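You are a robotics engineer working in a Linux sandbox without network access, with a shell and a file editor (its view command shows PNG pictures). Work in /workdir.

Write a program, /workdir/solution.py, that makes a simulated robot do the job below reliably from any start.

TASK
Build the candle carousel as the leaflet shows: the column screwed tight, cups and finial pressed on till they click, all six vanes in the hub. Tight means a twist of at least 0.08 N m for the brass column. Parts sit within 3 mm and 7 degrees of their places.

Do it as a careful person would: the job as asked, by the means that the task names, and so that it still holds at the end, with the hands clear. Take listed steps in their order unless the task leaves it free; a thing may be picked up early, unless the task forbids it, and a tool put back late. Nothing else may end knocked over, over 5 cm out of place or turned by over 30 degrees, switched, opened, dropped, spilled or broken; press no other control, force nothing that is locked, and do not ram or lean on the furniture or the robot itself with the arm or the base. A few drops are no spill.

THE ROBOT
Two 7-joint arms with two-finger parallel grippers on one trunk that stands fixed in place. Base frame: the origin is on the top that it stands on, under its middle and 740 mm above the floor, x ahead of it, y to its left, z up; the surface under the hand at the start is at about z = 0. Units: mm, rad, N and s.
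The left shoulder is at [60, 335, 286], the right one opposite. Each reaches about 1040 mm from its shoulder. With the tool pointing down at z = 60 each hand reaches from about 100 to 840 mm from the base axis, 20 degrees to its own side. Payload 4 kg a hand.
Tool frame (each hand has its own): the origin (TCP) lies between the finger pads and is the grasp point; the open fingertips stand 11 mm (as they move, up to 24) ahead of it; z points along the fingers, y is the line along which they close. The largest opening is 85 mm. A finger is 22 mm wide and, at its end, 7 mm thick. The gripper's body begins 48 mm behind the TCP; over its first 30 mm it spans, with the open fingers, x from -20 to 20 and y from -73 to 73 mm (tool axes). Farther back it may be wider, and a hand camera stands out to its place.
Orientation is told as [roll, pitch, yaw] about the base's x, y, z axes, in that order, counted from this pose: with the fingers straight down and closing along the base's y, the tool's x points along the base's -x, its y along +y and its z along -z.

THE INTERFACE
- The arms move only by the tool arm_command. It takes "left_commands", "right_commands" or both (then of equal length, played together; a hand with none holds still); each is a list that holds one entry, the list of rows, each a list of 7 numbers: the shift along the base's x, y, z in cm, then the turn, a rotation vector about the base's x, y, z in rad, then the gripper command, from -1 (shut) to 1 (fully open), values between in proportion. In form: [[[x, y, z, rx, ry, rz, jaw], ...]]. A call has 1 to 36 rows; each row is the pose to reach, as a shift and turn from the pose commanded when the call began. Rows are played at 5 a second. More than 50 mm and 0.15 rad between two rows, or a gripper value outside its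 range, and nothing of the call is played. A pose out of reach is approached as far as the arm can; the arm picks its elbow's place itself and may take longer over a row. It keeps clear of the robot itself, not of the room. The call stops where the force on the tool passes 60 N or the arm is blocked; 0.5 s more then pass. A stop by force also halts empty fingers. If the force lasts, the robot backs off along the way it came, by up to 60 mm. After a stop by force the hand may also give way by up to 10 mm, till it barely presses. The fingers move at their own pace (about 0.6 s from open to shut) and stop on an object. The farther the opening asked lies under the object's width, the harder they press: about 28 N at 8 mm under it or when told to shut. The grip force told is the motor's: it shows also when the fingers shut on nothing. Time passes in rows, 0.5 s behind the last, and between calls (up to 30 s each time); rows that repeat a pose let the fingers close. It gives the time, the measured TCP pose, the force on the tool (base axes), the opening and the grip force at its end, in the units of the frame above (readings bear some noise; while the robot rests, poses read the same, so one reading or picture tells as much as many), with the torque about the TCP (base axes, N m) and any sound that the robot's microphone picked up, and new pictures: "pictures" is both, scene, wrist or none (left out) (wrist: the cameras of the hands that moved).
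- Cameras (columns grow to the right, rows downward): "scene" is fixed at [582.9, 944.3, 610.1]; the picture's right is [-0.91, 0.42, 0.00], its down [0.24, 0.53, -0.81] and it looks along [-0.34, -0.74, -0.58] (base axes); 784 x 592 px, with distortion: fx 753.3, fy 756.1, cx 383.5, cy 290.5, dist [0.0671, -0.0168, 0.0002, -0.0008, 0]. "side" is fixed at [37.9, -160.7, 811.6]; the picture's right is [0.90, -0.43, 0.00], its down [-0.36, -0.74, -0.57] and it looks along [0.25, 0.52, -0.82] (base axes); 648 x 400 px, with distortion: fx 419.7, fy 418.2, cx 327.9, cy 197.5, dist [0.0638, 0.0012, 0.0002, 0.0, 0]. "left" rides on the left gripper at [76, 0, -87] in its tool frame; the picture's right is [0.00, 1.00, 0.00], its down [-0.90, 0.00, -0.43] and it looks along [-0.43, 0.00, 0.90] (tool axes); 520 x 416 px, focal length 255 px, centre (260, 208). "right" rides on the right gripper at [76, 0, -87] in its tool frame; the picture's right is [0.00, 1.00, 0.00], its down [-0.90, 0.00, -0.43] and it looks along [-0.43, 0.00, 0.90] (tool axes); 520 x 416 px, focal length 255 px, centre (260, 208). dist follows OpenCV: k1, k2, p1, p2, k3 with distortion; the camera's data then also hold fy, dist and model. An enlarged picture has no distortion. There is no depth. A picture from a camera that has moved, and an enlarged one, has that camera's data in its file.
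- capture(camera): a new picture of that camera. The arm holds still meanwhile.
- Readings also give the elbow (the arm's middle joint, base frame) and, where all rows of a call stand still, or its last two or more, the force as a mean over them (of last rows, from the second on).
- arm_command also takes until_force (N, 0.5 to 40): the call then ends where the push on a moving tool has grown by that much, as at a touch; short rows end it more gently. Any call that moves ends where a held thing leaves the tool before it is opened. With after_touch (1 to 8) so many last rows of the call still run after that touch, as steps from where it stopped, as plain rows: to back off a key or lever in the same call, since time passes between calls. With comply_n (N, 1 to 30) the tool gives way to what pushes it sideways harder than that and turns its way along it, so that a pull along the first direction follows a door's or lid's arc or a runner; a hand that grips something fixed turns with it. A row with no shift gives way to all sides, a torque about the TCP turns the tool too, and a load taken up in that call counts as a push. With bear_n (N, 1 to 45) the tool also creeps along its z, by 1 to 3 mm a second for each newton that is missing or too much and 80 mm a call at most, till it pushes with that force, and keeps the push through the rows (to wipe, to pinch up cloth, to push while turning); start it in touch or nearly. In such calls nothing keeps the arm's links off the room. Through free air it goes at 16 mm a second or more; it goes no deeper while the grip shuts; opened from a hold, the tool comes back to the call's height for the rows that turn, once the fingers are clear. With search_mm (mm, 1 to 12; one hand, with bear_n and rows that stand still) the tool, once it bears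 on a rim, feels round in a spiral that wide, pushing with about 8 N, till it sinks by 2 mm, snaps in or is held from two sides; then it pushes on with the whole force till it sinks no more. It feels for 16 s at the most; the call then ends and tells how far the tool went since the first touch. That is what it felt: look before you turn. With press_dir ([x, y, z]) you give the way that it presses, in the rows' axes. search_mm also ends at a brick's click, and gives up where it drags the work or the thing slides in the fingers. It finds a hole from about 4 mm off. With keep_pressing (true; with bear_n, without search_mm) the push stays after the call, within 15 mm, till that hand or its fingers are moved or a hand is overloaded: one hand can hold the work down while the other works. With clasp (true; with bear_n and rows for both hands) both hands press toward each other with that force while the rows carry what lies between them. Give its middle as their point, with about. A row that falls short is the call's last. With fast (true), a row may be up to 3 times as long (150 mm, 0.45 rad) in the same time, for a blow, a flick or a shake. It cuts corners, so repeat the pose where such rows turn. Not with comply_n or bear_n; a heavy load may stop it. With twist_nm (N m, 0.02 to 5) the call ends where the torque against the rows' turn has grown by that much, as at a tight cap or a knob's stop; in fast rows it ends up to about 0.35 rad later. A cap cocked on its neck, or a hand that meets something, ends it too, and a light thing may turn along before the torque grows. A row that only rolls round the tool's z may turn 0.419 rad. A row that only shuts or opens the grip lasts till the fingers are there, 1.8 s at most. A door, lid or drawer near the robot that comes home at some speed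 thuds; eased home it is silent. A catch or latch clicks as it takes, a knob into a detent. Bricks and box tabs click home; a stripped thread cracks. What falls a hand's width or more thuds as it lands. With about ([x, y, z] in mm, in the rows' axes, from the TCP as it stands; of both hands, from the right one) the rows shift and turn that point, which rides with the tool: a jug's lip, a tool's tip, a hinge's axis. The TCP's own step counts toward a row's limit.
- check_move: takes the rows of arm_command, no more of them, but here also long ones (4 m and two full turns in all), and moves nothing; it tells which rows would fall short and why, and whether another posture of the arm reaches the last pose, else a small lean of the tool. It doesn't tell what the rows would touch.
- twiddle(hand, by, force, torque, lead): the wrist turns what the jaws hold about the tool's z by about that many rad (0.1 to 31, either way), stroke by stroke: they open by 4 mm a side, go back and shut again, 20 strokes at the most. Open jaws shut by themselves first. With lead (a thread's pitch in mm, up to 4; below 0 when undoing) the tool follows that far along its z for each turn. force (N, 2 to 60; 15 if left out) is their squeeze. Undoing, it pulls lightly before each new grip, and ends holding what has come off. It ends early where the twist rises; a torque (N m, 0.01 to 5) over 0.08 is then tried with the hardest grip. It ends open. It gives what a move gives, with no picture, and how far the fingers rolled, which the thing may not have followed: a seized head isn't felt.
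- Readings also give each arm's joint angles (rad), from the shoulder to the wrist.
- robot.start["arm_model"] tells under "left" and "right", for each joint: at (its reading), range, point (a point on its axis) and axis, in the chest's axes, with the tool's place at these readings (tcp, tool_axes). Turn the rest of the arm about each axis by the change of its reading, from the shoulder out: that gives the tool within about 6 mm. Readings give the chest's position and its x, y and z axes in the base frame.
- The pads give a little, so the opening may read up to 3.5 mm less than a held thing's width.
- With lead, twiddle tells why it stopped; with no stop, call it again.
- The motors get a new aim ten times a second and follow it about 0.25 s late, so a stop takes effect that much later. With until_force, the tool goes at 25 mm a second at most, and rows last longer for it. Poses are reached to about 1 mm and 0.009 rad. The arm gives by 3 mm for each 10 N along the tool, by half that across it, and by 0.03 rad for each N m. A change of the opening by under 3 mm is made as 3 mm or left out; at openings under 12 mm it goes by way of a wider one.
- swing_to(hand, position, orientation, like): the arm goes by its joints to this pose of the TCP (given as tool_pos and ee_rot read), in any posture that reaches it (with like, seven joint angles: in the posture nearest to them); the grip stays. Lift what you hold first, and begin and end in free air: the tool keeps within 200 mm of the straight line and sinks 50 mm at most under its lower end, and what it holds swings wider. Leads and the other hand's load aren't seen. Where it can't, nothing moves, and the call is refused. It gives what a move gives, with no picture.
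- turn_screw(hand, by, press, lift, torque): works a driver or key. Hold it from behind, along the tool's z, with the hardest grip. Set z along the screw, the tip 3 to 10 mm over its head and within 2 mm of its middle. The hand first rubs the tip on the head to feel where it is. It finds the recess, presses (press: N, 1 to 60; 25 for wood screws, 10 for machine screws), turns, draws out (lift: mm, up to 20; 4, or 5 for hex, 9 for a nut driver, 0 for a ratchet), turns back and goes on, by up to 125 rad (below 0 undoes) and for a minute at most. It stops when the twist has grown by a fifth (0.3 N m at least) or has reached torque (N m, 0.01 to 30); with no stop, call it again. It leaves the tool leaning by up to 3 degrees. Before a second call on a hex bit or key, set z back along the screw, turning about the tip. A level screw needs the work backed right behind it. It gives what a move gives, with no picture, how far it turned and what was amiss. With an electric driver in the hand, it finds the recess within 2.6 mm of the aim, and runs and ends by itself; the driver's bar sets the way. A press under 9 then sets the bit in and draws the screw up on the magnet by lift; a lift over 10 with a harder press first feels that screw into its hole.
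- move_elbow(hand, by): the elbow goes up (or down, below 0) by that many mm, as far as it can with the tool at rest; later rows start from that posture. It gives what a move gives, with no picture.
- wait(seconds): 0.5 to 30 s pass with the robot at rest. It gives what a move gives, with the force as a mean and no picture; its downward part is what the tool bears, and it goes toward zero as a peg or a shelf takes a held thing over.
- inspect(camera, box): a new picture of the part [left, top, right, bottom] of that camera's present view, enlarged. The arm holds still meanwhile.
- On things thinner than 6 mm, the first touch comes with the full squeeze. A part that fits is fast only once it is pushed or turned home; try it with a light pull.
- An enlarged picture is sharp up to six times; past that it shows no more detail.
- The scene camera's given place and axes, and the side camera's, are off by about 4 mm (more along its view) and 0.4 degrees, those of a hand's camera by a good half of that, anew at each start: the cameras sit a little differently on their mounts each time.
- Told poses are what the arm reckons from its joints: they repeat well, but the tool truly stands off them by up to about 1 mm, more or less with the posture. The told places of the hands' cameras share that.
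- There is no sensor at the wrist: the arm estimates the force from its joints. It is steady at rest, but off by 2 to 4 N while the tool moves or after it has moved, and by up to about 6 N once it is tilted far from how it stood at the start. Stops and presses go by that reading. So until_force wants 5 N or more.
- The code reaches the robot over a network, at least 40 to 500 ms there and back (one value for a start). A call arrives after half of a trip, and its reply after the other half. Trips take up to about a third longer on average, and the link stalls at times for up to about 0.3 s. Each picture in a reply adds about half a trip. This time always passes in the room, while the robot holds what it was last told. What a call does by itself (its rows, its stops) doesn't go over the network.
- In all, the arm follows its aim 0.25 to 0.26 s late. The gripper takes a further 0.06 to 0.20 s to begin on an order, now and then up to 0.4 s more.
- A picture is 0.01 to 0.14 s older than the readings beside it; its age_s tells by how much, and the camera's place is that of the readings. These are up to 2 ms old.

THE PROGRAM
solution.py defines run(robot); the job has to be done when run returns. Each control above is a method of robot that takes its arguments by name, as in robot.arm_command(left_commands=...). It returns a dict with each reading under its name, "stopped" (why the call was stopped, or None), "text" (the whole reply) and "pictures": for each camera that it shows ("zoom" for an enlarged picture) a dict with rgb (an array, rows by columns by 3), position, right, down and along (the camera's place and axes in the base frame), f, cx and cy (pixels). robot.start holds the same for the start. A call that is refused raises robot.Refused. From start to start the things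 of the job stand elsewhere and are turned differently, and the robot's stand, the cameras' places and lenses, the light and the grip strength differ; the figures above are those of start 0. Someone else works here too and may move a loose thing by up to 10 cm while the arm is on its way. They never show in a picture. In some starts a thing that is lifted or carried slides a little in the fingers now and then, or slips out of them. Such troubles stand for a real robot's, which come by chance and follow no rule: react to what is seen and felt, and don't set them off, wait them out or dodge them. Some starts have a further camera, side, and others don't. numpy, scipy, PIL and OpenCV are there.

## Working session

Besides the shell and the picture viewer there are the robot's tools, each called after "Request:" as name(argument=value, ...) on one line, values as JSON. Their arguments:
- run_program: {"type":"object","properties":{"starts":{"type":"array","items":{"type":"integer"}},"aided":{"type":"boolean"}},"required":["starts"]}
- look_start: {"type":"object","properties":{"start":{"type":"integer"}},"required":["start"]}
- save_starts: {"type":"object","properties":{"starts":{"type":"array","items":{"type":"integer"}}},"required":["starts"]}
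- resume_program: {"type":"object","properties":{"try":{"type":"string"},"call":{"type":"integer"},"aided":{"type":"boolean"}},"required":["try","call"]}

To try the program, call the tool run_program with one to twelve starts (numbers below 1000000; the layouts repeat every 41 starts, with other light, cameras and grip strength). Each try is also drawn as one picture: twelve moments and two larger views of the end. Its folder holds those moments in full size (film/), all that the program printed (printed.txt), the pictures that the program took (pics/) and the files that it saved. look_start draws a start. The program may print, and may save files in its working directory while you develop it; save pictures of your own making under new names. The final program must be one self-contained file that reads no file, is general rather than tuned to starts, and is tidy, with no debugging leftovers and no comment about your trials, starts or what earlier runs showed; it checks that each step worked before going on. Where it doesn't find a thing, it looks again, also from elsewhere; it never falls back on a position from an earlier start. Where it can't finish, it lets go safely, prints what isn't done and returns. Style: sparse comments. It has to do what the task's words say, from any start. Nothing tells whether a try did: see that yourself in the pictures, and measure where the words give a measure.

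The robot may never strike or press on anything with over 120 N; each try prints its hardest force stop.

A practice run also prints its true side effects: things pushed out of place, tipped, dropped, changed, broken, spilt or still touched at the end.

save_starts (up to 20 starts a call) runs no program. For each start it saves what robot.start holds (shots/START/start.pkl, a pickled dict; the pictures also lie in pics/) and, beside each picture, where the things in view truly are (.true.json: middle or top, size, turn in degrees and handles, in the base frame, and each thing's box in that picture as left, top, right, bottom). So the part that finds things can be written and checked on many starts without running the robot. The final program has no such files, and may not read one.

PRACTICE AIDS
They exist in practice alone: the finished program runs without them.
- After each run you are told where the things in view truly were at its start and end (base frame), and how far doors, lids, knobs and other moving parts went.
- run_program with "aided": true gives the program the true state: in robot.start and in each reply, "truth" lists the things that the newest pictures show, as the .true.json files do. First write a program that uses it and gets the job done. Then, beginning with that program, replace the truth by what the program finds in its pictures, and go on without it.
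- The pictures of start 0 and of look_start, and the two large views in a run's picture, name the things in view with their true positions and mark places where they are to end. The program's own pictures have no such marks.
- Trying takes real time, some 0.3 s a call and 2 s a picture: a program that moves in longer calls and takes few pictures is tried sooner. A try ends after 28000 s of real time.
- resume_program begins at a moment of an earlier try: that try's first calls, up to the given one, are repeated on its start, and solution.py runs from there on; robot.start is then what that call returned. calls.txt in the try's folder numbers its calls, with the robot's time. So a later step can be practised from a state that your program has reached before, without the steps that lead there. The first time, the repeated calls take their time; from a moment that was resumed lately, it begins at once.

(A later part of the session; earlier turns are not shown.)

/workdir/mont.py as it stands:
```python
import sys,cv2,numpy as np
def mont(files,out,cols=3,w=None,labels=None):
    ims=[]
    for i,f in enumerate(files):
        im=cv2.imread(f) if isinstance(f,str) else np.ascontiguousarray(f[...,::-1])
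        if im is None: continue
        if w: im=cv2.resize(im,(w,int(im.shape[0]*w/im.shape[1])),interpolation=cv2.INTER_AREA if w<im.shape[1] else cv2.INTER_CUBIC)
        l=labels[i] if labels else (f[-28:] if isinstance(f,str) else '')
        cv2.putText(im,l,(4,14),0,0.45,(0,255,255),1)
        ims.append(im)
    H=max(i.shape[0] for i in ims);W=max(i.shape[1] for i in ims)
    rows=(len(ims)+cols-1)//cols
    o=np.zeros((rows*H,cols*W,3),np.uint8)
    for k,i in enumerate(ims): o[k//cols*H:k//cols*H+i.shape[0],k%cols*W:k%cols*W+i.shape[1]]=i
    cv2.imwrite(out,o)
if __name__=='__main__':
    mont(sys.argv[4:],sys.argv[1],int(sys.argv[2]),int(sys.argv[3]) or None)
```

```bash
cd /workdir && cat src/e_job.py
```

```text
# ---------------------------------------------------------------- taking parts up and setting them down

# where the pads meet a part, how far ahead of the TCP that is, the part's width there, and across what on a vane
Grip = namedtuple('Grip', 'contact depth width across', defaults=[None])
GRIPS = {COLUMN: Grip((0, 0, 98), 12, 14), CUP: Grip((0, 0, 23.6), 10, 28), CANDLE: Grip((0, 0, 40), 11, 13),
         HUB: Grip((0, 0, 13), 12, 56), FINIAL: Grip((0, 0, 9), 18, 20), VANE: Grip((7.5, 0, 25), 18.7, 4)}
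BY_COLUMN = Grip((0, 0, 118), 12, 14)

FALLEN_GRIPS = {COLUMN: [Grip((0, 0, z), 12, 14) for z in (50, 35, 70, 90)],
                CUP: [GRIPS[CUP], Grip((0, 0, 7), 18, 22)], CANDLE: [Grip((0, 0, z), 12, 13) for z in (30, 45, 10)],
                HUB: [GRIPS[HUB]], FINIAL: [Grip((0, 0, 10), 18, 20)],
                VANE: [Grip((0, 0, 3.5), 17.5, 11, (1, 0, 0)), Grip((35, 0, 24.5), 14, 15, (0, 0, 1)),
                       Grip((35, 0, 24.5), 19, 15, (0, 0, 1)), Grip((62, 0, 25.2), 19, 2, (0, -.5, .866)),
                       Grip((17, 0, 24.5), 18, 15, (0, 0, 1)), Grip((12, 0, 24.5), 19, 4, (0, 1, 0))]}
# from how far off upright a part still tips onto its foot
TIPPING = {BASE: 3 * DEG, COLUMN: 3 * DEG, CUP: 15 * DEG, CANDLE: 3 * DEG, HUB: 55 * DEG, FINIAL: 15 * DEG}

OPEN_TABLE = (90, 160, 0)  # from the base toward where the loose parts stood

Plan = namedtuple('Plan', 'score arm grasp choice goal')
Take = namedtuple('Take', 'arm grip tool load lean room')
SPINS = np.arange(36) * 10 * DEG
LEANS = np.array([0, -10, 10, -20, 20, -30, 30]) * DEG


def grasp(grip, spin, lean):
    """The tool's pose in the frame of the part."""
    return tool_pose(grip.contact, spin, lean) @ shift(z=-grip.depth)


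def closings(grip, part):
    """The yaws and slopes of the lines along which the fingers may close on a fallen part."""
    if grip.across is None:
        return [(bearing(part.pose[:3, 2]) + spin, 0) for spin in SPINS[::3 if abs(part.pose[2, 2]) > .98 else 18]]
    across = part.pose[:3, :3] @ grip.across
    lines = [(bearing(line) - np.pi / 2, np.arcsin(line[2])) for line in (across, -across)]
    return [(yaw, 0) for yaw, slope in lines if abs(slope) < .35] + [line for line in lines if .1 < abs(line[1]) < .8]


def low_grasp(grip, part, yaw, slope, lean):
    """The tool's pose at a lying part, with the pads' low corners just above what it lies on."""
    contact, tip = apply(part.pose, grip.contact), pad_tip(grip.width)
    height = (contact[2] - part.bottom() - 1.2 - abs(np.sin(slope)) * (grip.width / 2 + 13)) / np.cos(slope)
    sin, cos = abs(np.sin(lean)) + 1e-6, np.cos(lean)
    deep = min(tip - grip.depth, height / (sin + cos))
    aside = max(0, 11 - (height - deep * cos) / sin)
    if deep > .5:
        hold = tool_pose((0, 0, 0), 0, lean) @ shift(np.sign(lean) * aside, 0, deep - tip)
        return shift(*contact) @ turn(z=yaw) @ turn(x=slope) @ hold


def lowered(load, opening, yaw, lean):
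    """The tool's pose at which its load or its fingers come down on the table, the load over the origin."""
    tool = tool_pose((0, 0, 0), yaw, lean)
    part = Thing(load.shape, tool @ load.pose)
    return shift(*-part.middle[:2], -min(part.bottom(), Thing(hand(round(opening)), tool).bottom() - 1.5)) @ tool


def second_grasps(vane, opening):
    """The usual grasps that a hand which holds the vane leaves free, with their leans and the gaps."""
    giving = Thing(hand(round(opening + 9)), np.eye(4))
    for spin, lean in product((0, np.pi), LEANS[:5]):
        relative = grasp(GRIPS[VANE], spin, lean)
        gap = min(giving.gap(Thing(hand(18), vane.pose @ relative @ shift(z=-back)).skin()) for back in (0, 20))
        if gap > 1.5:
            yield relative, lean, gap


def effort(take):
    """What speaks against that way to take up a fallen part."""
    rank = FALLEN_GRIPS[take.load.shape].index(take.grip)
    return rank + 3 * slant(take.tool) ** 2 + take.arm.strain(take.tool) - min(take.room, 5)


def righting_lean(load):
    """The lean of the hand at which its load stands upright."""
    return np.arctan2(load.pose[0, 2], -load.pose[2, 2])


def put_leans(load):
    """The leans of the hand that stand its load up and that lay it flat; None for one that is too much."""
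    need = righting_lean(load)
    stand = np.sign(need) * min(abs(need), max(45 * DEG, abs(need) - TIPPING[load.shape]))
    flat = wrap(need + np.pi / 2, np.pi)
    return [lean if abs(lean) < 56 * DEG else None for lean in (stand, flat)]


def alike(shape):
    """The turns about its axis that leave a part as it is."""
    return np.arange(0, 2 * np.pi - .01, shape.period or SPINS[1])


def nearest_alike(shape, seat, pose):
    spin = bearing((inv(seat) @ pose)[:3, 0])
    return seat @ turn(z=spin - (wrap(spin, shape.period) if shape.period else 0))


class Handler(Bench):
    def __init__(self, robot):
        super().__init__(robot)
        self.pushed_from = []

    def plans(self, part, grip, goals, hosts=()):
        """Arms, grasps of the part and its poses at a goal; little lean and much room come first."""
        holders = [holder for holder in self.racks if holder.gap(part.skin()) < -5]
        here, there = (self.room(but=[*near, *part.family()]) for near in (holders, hosts))
        spins = (18, 0) if part.shape is VANE else range(36)
        twists = [0] if part is self.base else np.round(alike(part.shape) / SPINS[1]).astype(int)
        usual, pool = self.right if part.shape is VANE else self.left, []
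        for lean, arm in product(LEANS, self.arms):
            tools = {s: part.pose @ grasp(grip, SPINS[s], lean) for s in spins}
            takes = {s: arm.mark(tool, grip.width + 16, here) for s, tool in tools.items() if slant(tool) < 45 * DEG}
            for choice, goal in enumerate(goals):
                put = lru_cache(None)(lambda s: arm.mark(goal @ grasp(grip, SPINS[s], lean), grip.width + 8, there))
                pairs = [(sorted([takes[s], put((s + k) % 36)]), s, k) for s in takes if takes[s] > 0 for k in twists]
                pairs = [(low + .1 * high, s, k) for (low, high), s, k in pairs if low > 0]
                if pairs:
                    room, spin, twist = max(pairs)
                    score = room - 8 * abs(lean) - .5 * choice - 3 * (arm is not usual)
                    pool.append(Plan(score, arm, grasp(grip, SPINS[spin], lean), choice, goal @ turn(z=SPINS[twist])))
            pool.sort(key=lambda plan: plan.score)
            while arm is self.arms[-1] and pool and (pool[-1].score > 1 or lean == LEANS[-1]):
                yield pool.pop()

    def plan(self, part, grip, goals, hosts=()):
        """The best plan whose two ends the arm can get to, or None."""
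        tried = {}

        def open_way(arm, pose, tool):
            key = arm, tool.tobytes()
            if key not in tried and len(tried) < 14:
                tried[key] = self.gets_to(arm, Thing(part.shape, pose), tool, grip.width + 8, part.family())
            return tried.get(key)

        return next((plan for plan in self.plans(part, grip, goals, hosts)
                     if all(open_way(plan.arm, pose, pose @ plan.grasp) for pose in (part.pose, plan.goal))), None)

    def gets_to(self, arm, part, tool, opening, but=()):
        return self.route(arm, backed(tool, part), opening, [tool], but) is not None

    def reach_for(self, arm, part, relative, opening):
        """Brings the open fingers round the part."""
        self.travel(arm, backed(part.pose @ relative, part), opening)
        before = part.pose
        self.check(arm, part)
        self.close_in(arm, part, nearest_alike(part.shape, part.pose, before) @ relative)

    def close_in(self, arm, part, tool):
        arm.settle(backed(tool, part))
        if arm.feel(tool, 10):
            arm.move(backed(tool, part))
            raise Mishap(f'something is in the way to the {part.shape.name}', part.middle)
        arm.settle(tool)

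    def seize(self, arm, part, width):
        opening = arm.asked
        arm.grip(0)
        if not (1 if part.shape is VANE else width - 4.5) < arm.opening < width + 3:
            arm.grip(opening)
            arm.move(backed(arm.pose, part))
            raise Mishap(f'the fingers did not get the {part.shape.name}', part.middle)
        arm.hold(part)

    def pick(self, arm, part, relative, grip, slack=16):
        self.reach_for(arm, part, relative, grip.width + slack)
        if Thing(fingers(round(grip.width)), arm.pose).bottom() < 2.5:
            arm.feel(shift(z=-3.5) @ arm.pose, 5, .7)
            arm.move(shift(z=.8 + pad_tip(grip.width) - pad_tip(arm.opening)) @ arm.pose)
        self.loose.remove(part)
        self.seize(arm, part, grip.width)
        arm.move(shift(z=4 if part is self.base else 20) @ arm.pose, step=10)

    def let_go(self, arm):
        """Opens the fingers and draws them back from what they held."""
        part = arm.held()[0]
        arm.grip(min(arm.opening + 9, 85))
        arm.move(backed(arm.pose, part), step=15)
        return part

    def set_down(self, arm, tool, height):
        self.travel(arm, shift(z=height) @ tool)
        arm.feel(shift(z=-.3) @ tool, 8, 1.5)
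        return self.let_go(arm)

    def takes(self, part):
        """The ways to take up a fallen part."""
        clearance, skin = self.room(but=[part]), part.skin()
        for grip, lean in product(FALLEN_GRIPS[part.shape], np.arange(-45, 53, 7.5) * DEG):
            for yaw, slope in closings(grip, part):
                tool = low_grasp(grip, part, yaw, slope, lean)
                if tool is None or slant(tool) > 54 * DEG:
                    continue
                load = Thing(part.shape, inv(tool) @ part.pose)
                if grip.width < 5:
                    # Shutting the fingers turns a broad face flat against them.
                    pivot, normal = apply(load.pose, grip.contact), load.pose[:3, :3] @ grip.across
                    square = between(normal, np.array([0, np.sign(normal[1]), 0]))
                    load.pose = shift(*pivot) @ turn(*square) @ shift(*-pivot) @ load.pose
                if (Thing(hand(round(grip.width + 12)), tool).gap(skin) < 0
                        or hand(round(grip.width + 3)).gap(load.skin()).min() < 0):
                    continue
                for arm in self.arms:
                    room = arm.mark(tool, grip.width + 12, clearance)
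                    if room > -1:
                        yield Take(arm, grip, tool, load, lean, room)

    def take_up(self, part, take):
        self.pick(take.arm, part, inv(part.pose) @ take.tool, take.grip, 12)
        take.arm.load = take.load

    def free_spot(self, arm, load, opening, lean, near, wanted=lambda part: True):
        """A pose of the hand, at that lean, that sets its load on a clear stretch of the table; or None."""
        clearance, tried = self.room(), 0
        spots = np.array(list(product(range(0, 700, 35), repeat=2)))
        spots = spots[((spots @ self.ground[:, :2].T + self.ground[:, 2]).max(1) < 0)
                      & (norm(spots - self.left.shoulder[:2], axis=1) > 170)]
        for spot, yaw in product(sorted(spots, key=lambda spot: norm(spot - near[:2])), SPINS[::3]):
            tool = shift(*spot) @ lowered(load, opening, yaw, lean)
            part = Thing(load.shape, tool @ load.pose)
            if arm.reaches(tool, 130 * DEG) and clearance(part) > 20 and arm.mark(tool, opening + 9, clearance) > 9:
                tried += 1
                if tried % 5 == 1 and wanted(part) and self.gets_to(arm, part, tool, opening + 9):
                    return tool
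                if tried > 150:
                    break

    def put_aside(self, arm):
        leans = [] if arm.load.shape is VANE else [lean for lean in put_leans(arm.load) if lean is not None]
        for lean in *leans, 0:
            tool = self.free_spot(arm, arm.load, arm.opening, lean, self.base.middle + OPEN_TABLE)
            if tool is not None:
                self.hint = self.set_down(arm, tool, 15).middle
                return
        raise Mishap(f'there is no free spot for the {arm.load.shape.name}')

    def relay(self, part, goals, hosts):
        """Stands a round part up, else lays it flat, else only moves it, to where a hand can go on with it."""
        def handy(put):
            if tilt(put.pose) > TIPPING[part.shape] + 8 * DEG:
                stages = 1 if abs(put.pose[2, 2]) < .35 else 2
                return any(lean is not None for take in self.takes(put) for lean in put_leans(take.load)[:stages])
            put = Thing(part.shape, shift(*put.pose[:2, 3]))
            return any(plan.score > -2 for plan in self.plans(put, GRIPS[part.shape], goals, hosts))

        options, barred, patience = [], [], 12
        for take in self.takes(part):
            for stage, lean in enumerate([*put_leans(take.load), take.lean]):
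                if lean is not None:
                    topple = abs(righting_lean(take.load) - lean) * (stage == 0)
                    drop = Thing(part.shape, lowered(take.load, take.grip.width, 0, lean) @ take.load.pose).bottom()
                    cost = 100 * stage + 6 * topple + .6 * drop + 3 * lean ** 2 + effort(take)
                    options.append((cost, take, lean))
        for _, take, lean in sorted(options, key=lambda option: option[0]):
            if any(take is other for other in barred) or not patience:
                continue
            if not self.gets_to(take.arm, part, take.tool, take.grip.width + 12):
                barred.append(take)
                continue
            patience -= 1
            spot = self.free_spot(take.arm, take.load, take.grip.width, lean, part.middle, handy)
            if spot is not None:
                self.take_up(part, take)
                self.hint = self.set_down(take.arm, spot, 15).middle
                return True

    def pushes(self, part):
        """Arms, and poses between which their shut fingertips push the part toward free room."""
        clearance, skin = self.room(but=[part]), part.skin()
        homeward, options = unit(self.base.middle + OPEN_TABLE - part.middle), []
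        for way in ring(1, 0, 16):
            rooms = [min(thing.gap(skin + far * way) for thing in self.things([part])) for far in (0, 10, 25, 45, 60)]
            if min(rooms) > min(rooms[0], 2) - 1.5:
                across, merit = np.cross(UP, way), np.mean(rooms[2:]) + 4 * way @ homeward
                aside = max(0, abs((skin - part.middle) @ across).max() - 16)
                options += [(merit - abs(side) / 6 + self.chance.uniform(0, 8), way, part.middle + side * across)
                            for side in {0, -aside, aside}]
        for _, way, aim in sorted(options, key=lambda option: -option[0]):
            for level, lean, spin in product((1.5, 22, 26), (0, -22, 22, -45, 45), SPINS[::9]):
                tool = tool_pose(aim, bearing(way) + spin, lean * DEG)
                tool = shift(z=level - Thing(hand(0), tool).bottom()) @ tool
< truncated lines 283-491 >
...per().adopt(thing, eye)

    def look_over(self):
        """Finds how the hub has turned, and whether its vanes are still there."""
        hub, absent = next(part for part in self.base.family() if part.shape is HUB), []
        for arm, pose in islice(self.views_of(self.base.middle), 2):
            self.travel(arm, pose, 85)
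            picture = arm.look(apply(self.base.pose, lathe((80, 0), (100, 180))))
            self.check(arm, self.base, picture)
            vanes, wood = [part for part in hub.fitted if part.shape is VANE], picture.colour('wood')

            def matches(angle):
                change = hub.pose @ turn(z=angle) @ inv(hub.pose)
                turned = [Thing(VANE, change @ vane.pose) for vane in vanes]
                return wood[picture.silhouette(turned) > 0].mean() - .03 * abs(angle)

            hub.move_to(hub.pose @ turn(z=max(np.arange(-180, 180, 2) * DEG, key=matches)))
            before, absent = absent, [vane for vane in vanes if fill(picture, vane, self.screens(vane)) < .2]
            for vane in set(before) & set(absent):
                self.hint = self.unseat(vane)
            if not absent:
                break

    def unseat(self, part):
        next(host for host in self.base.family() if part in host.fitted).fitted.remove(part)
        return part.middle

    # ------------------------------------------------------------ fitting

    def install(self, shape):
        arm = next((arm for arm in self.arms if arm.load), None) or self.fetch(shape)
        if arm:
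            seats = [self.target, *self.free_seats(shape)]
            host, seat = next((pair for pair in seats if self.lookout(arm, *pair) is not None), self.target)
            arm.misses += 1
            self.insert(arm, host, seat)
            part = self.let_go(arm)
            host.fitted.append(part)
            if shape is VANE and (part.pose - host.pose @ seat)[2, 3] > 3.5:
                part.move_to(host.pose @ seat)
                arm = self.push_home(part)
            self.verify(arm, part, host.pose @ seat)

    def fetch(self, shape):
        """Takes up a loose part of that kind and chooses its seat; None if the part first had to be turned."""
        self.target = None
        if shape in (CUP, CANDLE, HUB) and self.margin(self.base.pose) < 0:
            self.shift_base()
        seats = self.free_seats(shape)
        host, seat = seats[0]
        parts = [part for part in self.loose if part.shape is shape]
        parts.sort(key=lambda part: apart(part.pose, host.pose))
        if not parts:
            raise Mishap(f'a {shape.name} is not in sight', self.base.middle)
        if shape is VANE:
            # The hemmed-in vanes go first, while they have the choice of slots; the hub is kept in balance.
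            parts.sort(key=lambda part: min(apart(part.pose, post.pose) for post in self.fixtures))
            weight = sum(part.middle - host.middle for part in host.fitted)
            seats.sort(key=lambda pair: np.round((host.pose @ pair[1])[:2, 0] @ weight[:2] / 20))
        elif shape is HUB:
            away = bearing(host.pose[:3, 3] - self.right.shoulder)
            seats = [(host, seat @ turn(z=away + 30 * DEG - bearing(host.pose[:3, 0])))]
        else:
            seats = seats[:1]
        goals = [host.pose @ seat for host, seat in seats]
        for part in parts:
            plan = self.plan(part, GRIPS[shape], goals, [host])
            if plan:
                self.pick(plan.arm, part, plan.grasp, GRIPS[shape])
                self.target = seats[plan.choice]
                return plan.arm
        for part in sorted(parts, key=lambda part: -tilt(part.pose)):
            if shape is VANE and (giver := self.rescue(part)):
                self.target = seats[self.hand_over(giver, goals, [host])]
                return self.other(giver)
            if shape is not VANE and self.relay(part, goals, [host]):
                return None
        if not any(map(self.shove, parts)):
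            raise Mishap(f'no hand can take the {shape.name}')

    def lookout(self, arm, host, seat):
        """A pose near the seat from which the camera sees both it and the held part; None if there is no room."""
        shape, clearance = arm.load.shape, self.room(but=[host])
        fit, options = LEAFLET[shape], []
        for twist, side in product(alike(shape), (1, -1) if fit.lookout[1] else (1,)):
            tool = host.pose @ seat @ turn(z=twist) @ inv(arm.load.pose)
            offset = apply(turn(z=lean_and_yaw(tool)[1]), np.multiply(fit.lookout, (1, side, 1))) + fit.entry * UP
            pose = shift(*offset) @ tool
            room = min(arm.mark(p, arm.opening + 9, clearance, 0, 0) for p in (tool, pose))
            awkward = .5 * abs(arm.roll(pose) - arm.roll(arm.pose)) + 2 * (not arm.reaches(shift(z=30) @ pose))
            options.append((room - awkward * (room > 3), pose))
        score, pose = max(options, key=lambda option: option[0])
        return pose if score > -1.5 else None

    def insert(self, arm, host, seat):
        shape, lookout = arm.load.shape, self.lookout(arm, host, seat)
        if lookout is None:
            raise Mishap(f'the hand has no room at the {host.shape.name}')
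        self.travel(arm, lookout)
        self.check(arm, self.base)
        entry, before = LEAFLET[shape].entry, host.pose
        picture = arm.look(np.vstack([arm.held()[0].corners(), apply(host.pose @ seat, ring(15, entry))]), 12)
        self.measure_load(arm, picture)
        if host is not self.base:
            self.check(arm, host, picture)
        if shape is VANE and host.fitted[1:] and abs(bearing((inv(before) @ host.pose)[:3, 0])) > 8 * DEG:
            raise Mishap('the hub has turned', host.middle)
        goal = nearest_alike(shape, host.pose @ seat, arm.held()[0].pose)
        tool, over = (goal @ shift(z=height) @ inv(arm.load.pose) for height in (-.3, entry + 3))
        high = shift(z=max(8, arm.pose[2, 3] - over[2, 3])) @ over
        arm.move(high, step=15)
        if not arm.feel(over, 10):
            around = apply(turn(z=lean_and_yaw(tool)[1]), ring(1.6, 0, 6)[[0, 3, 1, 4, 2, 5]])
            for offset in [(0, 0, 0), *around][:7 if arm.misses > 1 else 1]:
                arm.settle(shift(*offset) @ over)
                if self.sink(arm, shift(*offset) @ tool, entry) or self.has_caught(arm, host):
                    return
                arm.move(shift(*offset) @ over, step=10)
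        arm.move(high, step=10)
        raise Mishap(f'the {shape.name} did not go in', host.middle if arm.misses > 1 else None)

    def sink(self, arm, tool, entry):
        """Lowers the held part into its seat, and wiggles it if it sticks on the way."""
        arm.feel(tool, 8, 1.5)
        short = arm.pose[2, 3] - tool[2, 3]
        if 2 < short < entry * .6:
            spiral = np.tile(ring(1, 0, 6), (4, 1)) - np.linspace(0, short * UP, 24)
            arm.play([shift(*point) @ arm.pose for point in spiral] + [tool], until_force=7)
            return arm.load.shape is VANE or arm.pose[2, 3] - tool[2, 3] < 3.5
        return short < min(2.5, entry / 2)

    def has_caught(self, arm, host):
        """Lifts the held part a little. If the hub or the base comes along, the part is in, and goes down again."""
        low, carrier = arm.pose, host if host.shape is HUB else self.base
        arm.move(shift(z=10) @ low, step=5)
        picture = arm.look(carrier.corners())
        stays, rises = (measure(picture, Thing(carrier.shape, shift(z=z) @ carrier.pose), self.screens(carrier),
                                (4, 4, 0, 0, 0, 0), (4, 4, .5, .03, .03, .1))[1] for z in (0, 9.5))
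        if rises > max(stays, .27):
            arm.feel(low, 8, 1.5)
            return True

    def push_home(self, vane):
        """Pushes down a vane that sticks part way in its slot; tells with which arm."""
        arm, relative = self.stance(vane, Grip((7, 0, 31), pad_tip(0), 0), self.arms, LEANS[:3], 0)
        tool = vane.pose @ relative
        self.travel(arm, shift(z=25) @ tool, 0)
        arm.feel(tool, 7, 1.5)
        arm.move(shift(z=25) @ tool)
        return arm

    def measure_load(self, arm, picture):
        """Finds how the part lies in the fingers, where it may have slid."""
        part, axes = arm.held()[0], arm.pose[:3, :3]
        picture.cover.pop()
        fits = [(*measure(picture, part, (), (1, 1, 0, 0, 0, 0), (.5, .5, .5, .01, .01, .02), axes), 0)]
        for x, z, odds in (1, 0, .07), (0, 1, .07), (1, 1, .14):
            spread, sigma = (11 * x, 0, 15 * z, 0, .35, 0), (.5 + 2.5 * x, .5, .5 + 2.5 * z, .01, .2, .02)
            slid = nudge(part, (0, 0, z * (9 if part.shape in (COLUMN, CANDLE, HUB) else 0), 0, 0, 0), axes)
            fits.append((*measure(picture, slid, (), spread, sigma, axes), odds))
        pose, agrees, _ = max(fits, key=lambda fit: fit[1] - fit[2])
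        sagged = part.shape is VANE and fill(picture, Thing(BLADE, pose)) < .55 * fill(picture, Thing(VANE, pose))
        if sagged:
            arm.load.pose, arm.misses = arm.load.pose @ shift(z=-10) @ turn(y=.5), 3
        if sagged or agrees < (.28 if part.shape is VANE else .36):
            raise Mishap(f'the {part.shape.name} lies askew in the fingers')
        arm.load.pose = inv(arm.pose) @ pose
        picture.cover += arm.held()

    def verify(self, arm, part, seat):
        picture = arm.look(part.corners())
        sag = 1.5 if part.shape is VANE else .3
        seen = self.confirm(picture, part, .4, spread=(2, 2, 0, 0, 0, 0), sigma=(1, 1, sag, .03, .03, .03))
        if not seen or norm((seat - part.pose)[:3, 3]) > 3.5:
            raise Mishap(f'the {part.shape.name} is not in its seat', self.unseat(part))
        if part.shape is not VANE:
            part.move_to(nearest_alike(part.shape, seat, part.pose))

    # ------------------------------------------------------------ making fast

    def stance(self, part, grip, arms, leans, opening):
        """An arm and its pose, relative to the part, to work on a fitted part."""
        clearance = self.room(but=[part, self.base])
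        for lean, arm in product(leans, sorted(arms, key=self.parked)):
            tools = [part.pose @ grasp(grip, spin, lean) for spin in SPINS]
            marks = np.array([arm.mark(tool, opening, clearance, 30) for tool in tools])
            turning = np.array([abs(arm.roll(tool) - arm.roll(arm.pose)) for tool in tools])
            if marks.max() > 0:
                return arm, grasp(grip, SPINS[np.argmax(marks - turning * (marks > 3) / 2)], lean)
        raise Mishap(f'no hand can get at the {part.shape.name}')

    def press(self, part):
        opening = 14 if part.shape is CUP else 0
        on_top = Grip((0, 0, part.shape.high[2]), pad_tip(opening), 0)
        arm, relative = self.stance(part, on_top, self.arms, LEANS[:5], opening)
        self.travel(arm, shift(z=14) @ part.pose @ relative, opening)
        over = shift(z=2) @ part.pose @ relative
        arm.settle(over)
        arm.sounds = ''
        for force in (19, 25, 31, 37):
            arm.play([arm.pose] * 6, bear_n=force, press_dir=[0, 0, -1])
            if 'snap' in arm.sounds or 'click' in arm.sounds:
                self.fast.append(part)
                part.move_to(part.pose @ shift(z=-1))
                break
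        arm.move(shift(z=20) @ over)
        if part not in self.fast:
            raise Mishap(f'the {part.shape.name} did not click', self.unseat(part))

    def tighten(self, column):
        arm, relative = self.stance(column, GRIPS[COLUMN], [self.left], [0], 30)
        self.steady_base()
        try:
            self.reach_for(arm, column, relative, 30)
            for _ in range(4):
                reply = arm.note(self.robot.twiddle(hand=arm.side, by=31, lead=1, torque=.13))
                if reply['stopped']:
                    break
            if 'twist' in (reply['stopped'] or ''):
                column.move_to(self.base.pose @ shift(z=20))
                self.fast.append(column)
            arm.grip(30)
            arm.move(shift(z=70) @ arm.pose)
        finally:
            self.right.staying = False
            self.right.move(shift(z=25) @ self.right.pose, step=8)
            self.right.move(self.right.pose @ shift(z=-60), step=20)
        for arm in self.arms:
            self.park(arm)
        if column not in self.fast:
            raise Mishap('the column is not tight')

    def steady_base(self):
        """The right hand bears on the base, leaning out from where the left one will turn."""
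        arm, centre = self.right, self.base.pose[:3, 3]
        clearance = self.room(but=[self.base], extra=[Thing(TURNING_HAND, tool_pose(centre + 130 * UP, 0))])
        options = []
        for aside, lean, roll in product(range(-40, 41, 5), (32, 40, 46), (-35, 0, 35)):
            spot = centre + apply(turn(z=bearing(centre - arm.shoulder) + aside * DEG), (-62, 0, 24))
            tool = grasp(Grip(spot, pad_tip(0), 0), bearing(spot - arm.shoulder), -lean * DEG) @ turn(z=roll * DEG)
            if all(norm(spot - (self.base.pose @ socket)[:3, 3]) > 28 for socket in SOCKETS):
                room = arm.mark(tool, 0, clearance, 70)
                options.append((room - (abs(aside) + lean + abs(roll) / 2) / 50 * (room > 3), tool))
        score, tool = max(options, key=lambda option: option[0])
        if score < 0:
            raise Mishap('the right hand has no room at the base')
        self.travel(arm, tool @ shift(z=-70), 0)
        arm.move(shift(z=5) @ tool, step=20)
        arm.feel(shift(z=-4) @ tool, 6, 1)
        arm.play([arm.pose] * 8, bear_n=15, keep_pressing=True, press_dir=[0, 0, -1])
        arm.staying = True

    # ------------------------------------------------------------ the base's place

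    def margin(self, pose):
        """By how much the left hand reaches all sockets and the right one all slots."""
        reach = [self.left.slack(apply(pose @ socket, (0, 0, 34))) for socket in SOCKETS]
        return min(*reach, self.right.slack(apply(pose, (0, 0, 225))) - 26)

    def shift_base(self):
        base, clearance = self.base, self.room(self.base.family())
        places = [shift(x, y) @ turn(z=bearing(base.pose[:3, 0]) + spin * DEG)
                  for x, y, spin in product(range(280, 440, 8), range(200, 330, 8), range(-60, 60, 10))]

        def merit(pose):
            reach = self.margin(pose)
            room = clearance(Thing(BASE, pose)) - 5 if reach > -30 else 0
            return min(reach, room, 8) - apart(pose, base.pose) / 100

        goal = max(places, key=merit)
        if merit(goal) < self.margin(base.pose) + 4:
            return
        plan = self.plan(base, BY_COLUMN, [goal])
        if plan:
            self.pick(plan.arm, base, plan.grasp, BY_COLUMN)
            base.move_to(on_table(self.set_down(plan.arm, plan.goal @ inv(plan.arm.load.pose), 4).pose))
            self.loose.append(base)
            self.check(plan.arm, base)


def run(robot):
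    Job(robot).build()
```

```bash
cd /workdir && sed -n 280,495p src/e_job.py
```

```text
            for level, lean, spin in product((1.5, 22, 26), (0, -22, 22, -45, 45), SPINS[::9]):
                tool = tool_pose(aim, bearing(way) + spin, lean * DEG)
                tool = shift(z=level - Thing(hand(0), tool).bottom()) @ tool
                line = [shift(*-back * way) @ tool for back in range(90, -10, -3)]
                gaps = np.array([Thing(hand(0), pose).gap(skin) for pose in line])
                for arm in self.arms if gaps[0] > 3 and gaps.min() < -3 else ():
                    stroke = [shift(*far * way) @ line[np.argmax(gaps <= 3) - 1] for far in (0, 20, 40, 60)]
                    if all(arm.mark(pose, 0, clearance, 0) > -.5 for pose in stroke):
                        yield arm, stroke[0], stroke[-1]

    def shove(self, part):
        fresh = (push for push in self.pushes(part) if all(norm(push[1] - start) > 8 for start in self.pushed_from))
        for arm, first, last in islice(fresh, 20):
            if self.route(arm, shift(z=45) @ first, 0, [first, last]):
                self.pushed_from.append(first)
                self.travel(arm, shift(z=45) @ first, 0)
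                if not arm.feel(first, 7, 3):
                    arm.feel(last, 9, 3)
                arm.move(shift(z=45) @ arm.pose, step=10)
                self.loose.remove(part)
                self.hint = part.middle + (last - first)[:3, 3]
                return True

    # ------------------------------------------------------------ from hand to hand

    def rescue(self, vane):
        """Takes up a fallen vane, if it can be so that the other hand gets at its stem; tells with which arm."""
        def cost(take):
            handy = any(second_grasps(take.load, take.grip.width))
            return 20 * (not handy) + 6 * abs(np.arccos(-take.load.pose[2, 2]) - 1.6) + effort(take)

        for take in sorted(self.takes(vane), key=cost)[:40]:
            if self.gets_to(take.arm, vane, take.tool, take.grip.width + 12):
                self.take_up(vane, take)
                return take.arm

    def meetings(self, giver, goals, hosts):
        """Poses for the hand with the vane, each with the other hand's grasp and the goal that it then reaches."""
        taker, options = self.other(giver), []
        clearance, there = self.room(), self.room(but=hosts)
        for relative, lean, gap in second_grasps(giver.load, giver.opening):
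            second = giver.load.pose @ relative
            choices = [k for k, goal in enumerate(goals) if taker.mark(goal @ relative, 12, there) > 0]
            if not choices:
                continue
            level = turn(*between(unit(UP + second[:3, 2]), -UP))
            for x, y, z, yaw in product((250, 320, 390), (80, 160, 240), (220, 290, 360), SPINS[::2]):
                tool = shift(x, y, z) @ turn(z=yaw) @ level
                if giver.reaches(tool) and taker.reaches(tool @ second):
                    cost = giver.strain(tool) + taker.strain(tool @ second) + z / 200 + abs(lean) - min(gap, 6) / 3
                    options.append((cost, tool, relative, choices[0]))
        for _, tool, relative, choice in sorted(options, key=lambda option: option[0]):
            vane = giver.held(tool)[0]
            if (clearance(vane) > 15 and giver.mark(tool, 24, clearance, 60) > 9
                    and taker.mark(vane.pose @ relative, 20, clearance, 60) > 9):
                yield tool, relative, choice

    def meet(self, giver, goals, hosts):
        """Brings the hands together; tells the other hand's grasp and the goal chosen."""
        taker = self.other(giver)
        for _ in range(2):
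            for tool, relative, choice in islice(self.meetings(giver, goals, hosts), 0, 60, 4):
                if self.route(giver, tool, giver.opening):
                    self.travel(giver, tool)
                    vane = giver.held()[0]
                    if self.gets_to(taker, vane, vane.pose @ relative, 18):
                        self.travel(taker, backed(vane.pose @ relative, vane), 18)
                        return relative, choice
            self.park(giver)
        raise Mishap('the hands could not meet')

    def measure_between(self, giver, taker):
        """Finds with both cameras how the vane lies in the giving hand."""
        held, pads = giver.held()[0], giver.pose @ shift(z=19)
        own, facing = [arm.look(held.corners(), 20) for arm in (giver, taker)]
        own.cover.pop()
        facing.cover += own.cover
        fits = []
        for x, z, a, b in self.chance.normal(0, np.linspace(0, (5, 4, .12, .3), 80)):
            vane = Thing(VANE, pads @ shift(x, 0, z) @ turn(a, b) @ inv(pads) @ held.pose)
            vane = refine([own], vane, (), (2, 2, 2, .1, .1, .1), reaches=(3, 2, 1.4, 1, .7))
            seen = measure(facing, vane, (), (6, 6, 0, 0, 0, 0), (2, 2, 1, .03, .03, .03), facing.axes)
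            fits.append((*seen, agreement(own, vane)))
        pose, *agree = max(fits, key=lambda fit: fit[1] + fit[2])
        if min(agree) < .38:
            raise Mishap('the vane lies askew in the fingers')
        giver.load.pose = inv(giver.pose) @ pose

    def hand_over(self, giver, goals, hosts):
        """Passes the vane to the other hand, which takes it as the hub needs it; tells the goal chosen."""
        taker = self.other(giver)
        giver.staying = True
        try:
            for _ in range(3):
                self.park(taker)
                relative, choice = self.meet(giver, goals, hosts)
                self.measure_between(giver, taker)
                vane = giver.held()[0]
                free = any(np.allclose(relative, other) for other, _, _ in second_grasps(giver.load, giver.opening))
                if free and norm(taker.wrist(backed(vane.pose @ relative, vane)) - taker.wrist(taker.pose)) < 45:
                    self.close_in(taker, vane, vane.pose @ relative)
                    self.seize(taker, vane, 5)
                    self.let_go(giver)
                    return choice
        finally:
            giver.staying = False
        raise Mishap('the hands could not pass the vane on')


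# ---------------------------------------------------------------- the job

# what takes a part, where, how deep, and where the part waits while the camera lines it up
Fit = namedtuple('Fit', 'host seats entry lookout')
LEAFLET = {COLUMN: Fit(BASE, [shift(z=24)], 6, (0, 0, 25)),
           CUP: Fit(BASE, [socket @ shift(z=1) for socket in SOCKETS], 4, (0, 0, 45)),
           CANDLE: Fit(CUP, [shift(z=8)], 16, (0, 0, 35)),
           HUB: Fit(COLUMN, [shift(z=119.5)], 21.5, (28, 0, 14)),
           FINIAL: Fit(HUB, [shift(z=28)], 7, (0, 0, 30)),
           VANE: Fit(HUB, SLOTS, 17, (0, 32, 25))}

PATIENCE, TIME_LIMIT = 18, 2400

TURNING_HAND = Shape('hand', None, [lathe((25, 24), (42, -20), (72, -60)), lathe((100, -80), (100, -175), (55, -330))])


class Job(Handler):
    def __init__(self, robot):
        super().__init__(robot)
        self.robot, self.fast, self.target = robot, [], None

    def build(self):
        best = setbacks = 0
        while setbacks < PATIENCE and max(arm.clock for arm in self.arms) < TIME_LIMIT:
            try:
                if not self.advance():
                    break
            except (Mishap, self.robot.Refused) as trouble:
                print(trouble)
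                near = getattr(trouble, 'near', None)
                self.hint = self.hint if near is None else near
                setbacks += 4 * ('not in sight' in str(trouble))
            progress = len(self.base.family()) + len(self.fast)
            best, setbacks = (progress, 0) if progress > best else (best, setbacks + 1)
        self.withdraw()
        undone = list(self.left_to_do())
        print('not done: ' + ', '.join(undone) if undone else 'the carousel is built')

    def advance(self):
        """Takes the leaflet's next step; False when there is none."""
        if self.ground is None:
            self.survey()
        for arm in self.arms:
            if arm.wound_up():
                self.park(arm, afresh=True)
        if self.hint is not None:
            self.search([BASE], chain(self.views_of(self.hint), self.rounds(*self.arms)))
            if self.base in self.loose and any(part.shape is VANE for part in self.base.family()):
                self.look_over()
            self.search(COUNTS, chain(self.views_of(self.hint), self.rounds(*self.arms)))
            self.hint = None
        if self.base not in self.loose:
            raise Mishap('the base is not in sight', self.base.middle)
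        self.doubtful = []
        for arm in self.arms:
            if arm.load and (not self.target or arm.misses > 2):
                self.target = None
                self.put_aside(arm)
                return True
        for shape in LEAFLET:
            if self.slack(shape):
                (self.tighten if shape is COLUMN else self.press)(self.slack(shape)[0])
                return True
            if self.free_seats(shape):
                self.install(shape)
                return True
        self.look_over()
        return self.hint is not None

    def withdraw(self):
        for arm in self.arms:
            try:
                if arm.load:
                    self.put_aside(arm)
                self.park(arm)
            except (Mishap, self.robot.Refused) as trouble:
                print(trouble)

    def free_seats(self, shape):
        fit = LEAFLET[shape]
        return [(host, seat) for host in self.base.family() if host.shape is fit.host for seat in fit.seats
                if all(norm((host.pose @ seat - part.pose)[:3, 3]) > 9 for part in host.fitted)]

    def slack(self, shape):
        return [part for part in self.base.family()
                if part.shape is shape and shape in (COLUMN, CUP, FINIAL) and part not in self.fast]

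    def left_to_do(self):
        for shape in LEAFLET:
            short = COUNTS[shape] - sum(part.shape is shape for part in self.base.family())
            if short:
                yield f'{short} x {shape.name} not fitted'
            if self.slack(shape):
                yield f'{shape.name} not made fast'

    def adopt(self, thing, eye):
        axis = [(0, 0, 24.5), (30, 0, 24.5)] if thing.shape is VANE else [(0, 0, 0), (0, 0, 25)]
        for host, seat in self.free_seats(thing.shape):
            goal = nearest_alike(thing.shape, host.pose @ seat, thing.pose)
            if (abs(apply(goal, axis) - apply(thing.pose, axis)) < (4, 4, 7)).all():
                host.fitted.append(Thing(thing.shape, goal))
                return
        super().adopt(thing, eye)

    def look_over(self):
        """Finds how the hub has turned, and whether its vanes are still there."""
        hub, absent = next(part for part in self.base.family() if part.shape is HUB), []
```

```bash
cd /workdir && cat replay.py; cat tmp/jam.py; grep -c "" runs/027_start315/log.txt; grep -v "check_move\|advance\|heard\|move_elbow\|feel off\|confirm base\|view " runs/027_start315/log.txt | tail -40 | cut -c1-200; grep "FAKE\|CAUGHT\|not caught\|PUSH_HOME\|FORCED" runs/027_start*/log.txt | cut -c1-150 | head -60
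```

```text
"""offline replay of a recorded try:  R=Replay(run); job=R.go(from_call,until_call)"""
import glob,pickle,json,time,os,sys,io,zlib,contextlib
for _f in sorted(glob.glob('/workdir/src/*.py'))+['/workdir/hook.py']: exec(compile(open(_f).read(),_f,'exec'))
from mont import mont
exec(open('/workdir/dev.py').read().split('linewidth=160)')[1])
_MOST=1e9
class Halt(BaseException): pass
Bench.doubtful=[];Handler.pushed_from=[];Bench.chance=np.random.default_rng(0);Arm.staying=False;Arm.home=Arm.joints=[1]*7;Arm.clock=0
class Replay:
    offline=1
    class Refused(Exception): pass
    def __init__(s,run):
        s.dir=run if '/' in run else '/workdir/runs/'+run;s.log,s.states=pickle.load(open(s.dir+'/record.pkl','rb'));s.i=0;s.until=1e9
        s.files={}
        s.start=s.fill(0)
        k=0
        s.picno={}
        for i,(n,kw,r) in enumerate(s.log):
            s.picno[i]=i
    def fill(s,i):
        r=s.log[i][2]
        if isinstance(r,str): raise s.Refused(r)
        pics={}
        for k,v in r['pictures'].items():
            f=s.picfile(i,k)
            pics[k]={**v,'rgb':cv2.imread(f)[...,::-1].copy() if f else np.zeros((416,520,3),np.uint8)}
        return {**r,'pictures':pics}
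    def picfile(s,i,k):
        if not s.files:
            fs=sorted(glob.glob(s.dir+'/pics/*.png'),key=lambda f:int(os.path.basename(f).split('_')[0]))
            nums=sorted({int(os.path.basename(f).split('_')[0]) for f in fs})
            idx=[j for j,(n,kw,r) in enumerate(s.log) if not isinstance(r,str) and r['pictures']]
            s.files=dict(zip(idx[::-1],nums[::-1])) if len(idx)!=len(nums) and not s.log[0][2]['pictures'] else dict(zip(idx,nums))
        f=f'{s.dir}/pics/{s.files.get(i,-1):03d}_{k}.png'
        return f if os.path.exists(f) else None
    def __getattr__(s,name):
        def call(**kw):
            s.i+=1
            if s.i>s.until or s.i>=len(s.log): raise Halt
            if s.log[s.i][0]!=name: print('diverged at',s.i,name,s.log[s.i][0]);raise Halt
            return s.fill(s.i)
        return call
    def state(s,n):
        global _R
        _R=_Rec(s);_R.n=n;s.i=n-min(s.states)
        return _U(_io.BytesIO(zlib.decompress(s.states[n]))).load()
    def go(s,until,frm=None,quiet=True):
        frm=max(k for k in s.states if k<until) if frm is None else frm
        job=s.state(frm);s.until=until-min(s.states)
        if frm==0:
            for a in job.arms: a.lens=s.start['pictures'][a.side]
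        with contextlib.redirect_stdout(io.StringIO() if quiet else sys.stdout):
            try: job.build()
            except Halt: pass
        return job
def last_fits(n=1,k=1):
    ims=[]
    for a,kw,(pose,q) in _agree[1:][-n:]:
        pic,t=a[:2];o=a[2] if len(a)>2 else ()
        ims.append(draw(pic,[Thing(t.shape,pose)],o,k))
    return ims

_MOST = 8
_SEEN = set()


@_patch(Job, 'measure_load')
def _(old, s, arm, picture):
    old(s, arm, picture)
    sh = arm.load.shape
    if arm.misses == 1 and sh is VANE and _RND.random() < .7:
        a = _RND.choice([-1, 1]) * _RND.uniform(5, 10) * DEG
        arm.load.pose = arm.load.pose @ turn(y=a); _say('FAKE pitch', round(a / DEG))
    elif sh is not VANE and sh not in _SEEN and _RND.random() < .6:
        _SEEN.add(sh); dz = {COLUMN: 5.3, CUP: 4, CANDLE: 11, HUB: 14, FINIAL: 5.5}[sh]
        arm.load.pose = arm.load.pose @ shift(z=dz); _say('FAKE z', sh.name, dz)


@_patch(Job, 'sink')
def _(old, s, arm, tool, entry):
    ok = old(s, arm, tool, entry); short = arm.pose[2, 3] - tool[2, 3]
    if ok and arm.load.shape is VANE and short > 3.5 and _RND.random() < .4:
        _say('FORCED NOT IN', round(short, 1)); return False
    _say('  sink', ok, round(short, 1))
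    return ok


@_patch(Job, 'has_caught')
def _(old, s, arm, host):
    ok = old(s, arm, host)
    _say('CAUGHT' if ok else 'not caught', [round(a[2][1], 2) for a in _agree[-2:]], _err(host if host.shape is HUB else s.base))
    return ok


@_patch(Job, 'push_home')
def _(old, s, vane):
    _say('PUSH_HOME'); return old(s, vane)
194
[372 726s]   confirm finial 0.82 at [407.6 507.6  16. ] err [0.6 0.6 0. ] tilt 0.0/0 yaw 0/-104.0
[385 746s]   load finial 0.72 moved [-1.4  0.  -0.6] at [318.7 248.8 221.2] err [-0.3  0.8 -1.8] tilt 0.2/0 yaw -44/-147.0 op 19.9
[385 746s] FAKE z finial 5.5
[385 746s]   confirm hub 0.67 at [320.3 248.  157. ] err [0.3 0.  0. ] tilt 0.1/1 yaw -84/156.0
[390 762s]   sink True 1.1
[393 766s]   confirm finial 0.79 at [323.2 246.9 184.3] err [ 1.2 -0.1  1.3] tilt 0.8/3 yaw -44/-146.0
[393 766s] PRESS finial
[406 784s] PICK right vane [ 63.8 239.2   8. ] tilt 2 lean 22 yaw 135
[410 793s]   confirm vane 0.81 at [ 88.9 214.1  24.1] err [-1.1 -0.9  0.1] tilt 2.0/2 yaw -45/-45.0
[425 817s]   load vane 0.65 moved [ 1.   0.1 -0.1] at [357.5 195.2 203.4] err [-0.5 -1.8  0.4] tilt 0.2/2 yaw -84/-84.0 op 4.0
[425 817s] FAKE pitch 10
[425 817s]   confirm hub 0.63 at [320.5 247.3 157. ] err [-0.5 -0.7  0. ] tilt 2.6/3 yaw -84/156.0
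[432 831s] stopped arm_command stopped in row 11 (right hand): the force on the tool changed by as much as was asked; the
[433 835s] stopped arm_command stopped in row 15 (right hand): the force on the tool changed by as much as was asked; the
[433 835s] FORCED NOT IN 9.1
[435 837s] not caught [np.float64(0.74), np.float64(0.23)] at [320.5 247.3 157. ] err [-0.5 -2.7  0. ] tilt 2.6/1 yaw -84/156.0
[437 841s] MISHAP the vane did not go in
[437 841s] MISHAP the hand has no room at the hub
[437 841s] MISHAP the hand has no room at the hub
[437 841s] PUT_ASIDE 
[438 841s] PUT vane [280.  385.   24.3] tilt 10 drop -0.0 lean 0
[438 841s] NO ROUTE right [324.9 222.5 229.1]
[441 852s] MISHAP the right hand has no clear way
[441 852s] PUT_ASIDE 
[442 852s] PUT vane [280.  385.   24.3] tilt 10 drop -0.0 lean 0
[442 852s] NO ROUTE right [ 190.  -110.   360.5]
[444 859s] MISHAP the right hand has no clear way
[444 859s] PUT_ASIDE 
[445 859s] PUT vane [280.  385.   24.3] tilt 10 drop -0.0 lean 0
[445 859s] NO ROUTE right [ 189.8 -110.1  359.6]
[447 866s] MISHAP the right hand has no clear way
[447 866s] PUT_ASIDE 
[448 866s] PUT vane [280.  385.   24.3] tilt 10 drop -0.0 lean 0
[448 866s] NO ROUTE right [ 189.9 -109.9  360.5]
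[450 874s] MISHAP the right hand has no clear way
[450 874s] PUT_ASIDE 
[451 874s] PUT vane [280.  385.   24.3] tilt 10 drop -0.0 lean 0
[451 874s] NO ROUTE right [ 190.1 -109.9  360.4]
[453 881s] MISHAP the right hand has no clear way
[453 881s] END
runs/027_start311/log.txt:[129 310s] FAKE z cup 4
runs/027_start311/log.txt:[138 324s] not caught [np.float64(0.7), np.float64(0.51)] at [320.7 248.4  15. ] err [-0.3  0.4  0. ] tilt 0.0/0 yaw -15/136
runs/027_start311/log.txt:[409 729s] FAKE pitch 8
runs/027_start311/log.txt:[418 744s] not caught [np.float64(0.72), np.float64(0.21)] at [324.3 246.7 157. ] err [ 1.3 -0.3  0. ] tilt 0.2/1 yaw -85/15
runs/027_start311/log.txt:[451 789s] FAKE pitch 7
runs/027_start311/log.txt:[460 804s] not caught [np.float64(0.73), np.float64(0.44)] at [323.4 246.7 157. ] err [ 0.4 -0.3  0. ] tilt 2.8/3 yaw -82/15
runs/027_start311/log.txt:[525 901s] FAKE pitch 6
runs/027_start311/log.txt:[531 916s] FORCED NOT IN 9.1
runs/027_start311/log.txt:[533 918s] not caught [np.float64(0.74), np.float64(0.23)] at [323.2 247.2 157. ] err [0.2 0.2 0. ] tilt 1.2/3 yaw -83/157.0
runs/027_start311/log.txt:[544 937s] FORCED NOT IN 9.0
runs/027_start311/log.txt:[546 938s] not caught [np.float64(0.75), np.float64(0.31)] at [322.7 247.5 157. ] err [-0.3  0.5  0. ] tilt 2.6/2 yaw -84/15
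runs/027_start311/log.txt:[555 955s] PUSH_HOME
runs/027_start311/log.txt:[580 988s] FAKE pitch 10
runs/027_start311/log.txt:[586 1000s] not caught [np.float64(0.65), np.float64(0.45)] at [322.6 247.4 157. ] err [-0.4  0.4  0. ] tilt 3.0/3 yaw -83/1
runs/027_start311/log.txt:[640 1083s] FAKE pitch 9
runs/027_start311/log.txt:[649 1098s] not caught [np.float64(0.66), np.float64(0.55)] at [323.1 247.8 157. ] err [ 0.1 -0.2  0. ] tilt 3.2/3 yaw -82/1
runs/027_start312/log.txt:[47 56s] FAKE z column 5.3
runs/027_start312/log.txt:[54 68s] CAUGHT [np.float64(0.27), np.float64(0.79)] at [263.9 296.2  15. ] err [-1.1  0.2 -9. ] tilt 0.0/0 yaw -44/-134.0
runs/027_start312/log.txt:[146 314s] FAKE z cup 4
runs/027_start312/log.txt:[155 328s] not caught [np.float64(0.66), np.float64(0.49)] at [320.  240.3  15. ] err [-1.   1.3  0. ] tilt 0.0/0 yaw -24/-1
runs/027_start312/log.txt:[304 548s] FAKE z candle 11
runs/027_start312/log.txt:[311 559s] not caught [np.float64(0.79), np.float64(0.34)] at [322.2 239.7  15. ] err [ 0.2 -0.3  0. ] tilt 0.0/0 yaw -24/-1
runs/027_start312/log.txt:[401 696s] FAKE z hub 14
runs/027_start312/log.txt:[407 707s] not caught [np.float64(0.61), np.float64(0.35)] at [321.2 240.   15. ] err [-1.8  1.   0. ] tilt 0.0/0 yaw -24/-1
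runs/027_start312/log.txt:[444 755s] FAKE z finial 5.5
runs/027_start312/log.txt:[453 768s] not caught [np.float64(0.7), np.float64(0.31)] at [324.5 238.5 157. ] err [0.5 0.5 0. ] tilt 0.4/0 yaw -85/155.0
runs/027_start312/log.txt:[501 834s] FAKE pitch -8
runs/027_start312/log.txt:[530 880s] FAKE pitch -8
runs/027_start312/log.txt:[560 923s] FAKE pitch -9
runs/027_start312/log.txt:[568 942s] PUSH_HOME
runs/027_start312/log.txt:[597 986s] FAKE pitch -5
runs/027_start312/log.txt:[623 1026s] FAKE pitch 9
runs/027_start312/log.txt:[629 1037s] not caught [np.float64(0.62), np.float64(0.34)] at [325.4 238.6 157. ] err [0.4 0.6 0. ] tilt 3.5/1 yaw -86/155.
runs/027_start313/log.txt:[135 287s] FAKE z cup 4
runs/027_start313/log.txt:[141 295s] not caught [np.float64(0.64), np.float64(0.36)] at [320.3 248.   15. ] err [-0.7  0.   0. ] tilt 0.0/0 yaw -17/-1
runs/027_start313/log.txt:[271 465s] FAKE z candle 11
runs/027_start313/log.txt:[280 477s] not caught [np.float64(0.76), np.float64(0.29)] at [321.5 247.8  15. ] err [-0.5 -0.2  0. ] tilt 0.0/0 yaw -17/-1
runs/027_start313/log.txt:[373 591s] FAKE z hub 14
runs/027_start313/log.txt:[379 600s] not caught [np.float64(0.7), np.float64(0.36)] at [321.7 248.4  15. ] err [-1.3  0.4  0. ] tilt 0.0/0 yaw -17/-10
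runs/027_start313/log.txt:[414 639s] FAKE z finial 5.5
runs/027_start313/log.txt:[420 647s] not caught [np.float64(0.76), np.float64(0.31)] at [323.4 248.2 157. ] err [ 0.4  0.2 -0. ] tilt 0.1/0 yaw -84/15
runs/027_start313/log.txt:[466 703s] FAKE pitch 10
runs/027_start313/log.txt:[475 715s] not caught [np.float64(0.72), np.float64(0.21)] at [322.4 247.9 157. ] err [-0.6 -0.1 -0. ] tilt 0.7/0 yaw -85/15
runs/027_start313/log.txt:[503 748s] FAKE pitch 6
runs/027_start313/log.txt:[510 762s] PUSH_HOME
runs/027_start313/log.txt:[536 793s] FAKE pitch -6
runs/027_start313/log.txt:[627 917s] FAKE pitch -6
runs/027_start314/log.txt:[137 318s] FAKE z cup 4
runs/027_start314/log.txt:[146 332s] not caught [np.float64(0.74), np.float64(0.38)] at [321.3 241.3  15. ] err [-1.7  0.3  0. ] tilt 0.0/0 yaw -22/-1
runs/027_start314/log.txt:[358 642s] FAKE z hub 14
runs/027_start314/log.txt:[364 653s] not caught [np.float64(0.78), np.float64(0.41)] at [321.6 241.6  15. ] err [-1.4  0.6  0. ] tilt 0.0/0 yaw -22/-1
runs/027_start314/log.txt:[400 700s] FAKE z finial 5.5
runs/027_start314/log.txt:[406 710s] not caught [np.float64(0.78), np.float64(0.31)] at [323.  240.7 157. ] err [-1.  -0.3 -0. ] tilt 0.5/1 yaw -85/15
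runs/027_start314/log.txt:[448 770s] FAKE pitch 6
runs/027_start314/log.txt:[455 786s] PUSH_HOME
runs/027_start314/log.txt:[480 819s] FAKE pitch -7
runs/027_start314/log.txt:[509 861s] FAKE pitch 9
runs/027_start314/log.txt:[518 875s] not caught [np.float64(0.66), np.float64(0.32)] at [324.4 241.4 157. ] err [ 1.4  0.4 -0. ] tilt 1.4/3 yaw -85/15
runs/027_start314/log.txt:[533 896s] not caught [np.float64(0.79), np.float64(0.27)] at [323.7 241.4 157. ] err [ 0.7  0.4 -0. ] tilt 2.7/3 yaw -86/15
runs/027_start314/log.txt:[538 903s] not caught [np.float64(0.78), np.float64(0.26)] at [323.7 241.4 157. ] err [ 0.7  0.4 -0. ] tilt 2.7/1 yaw -86/15
```

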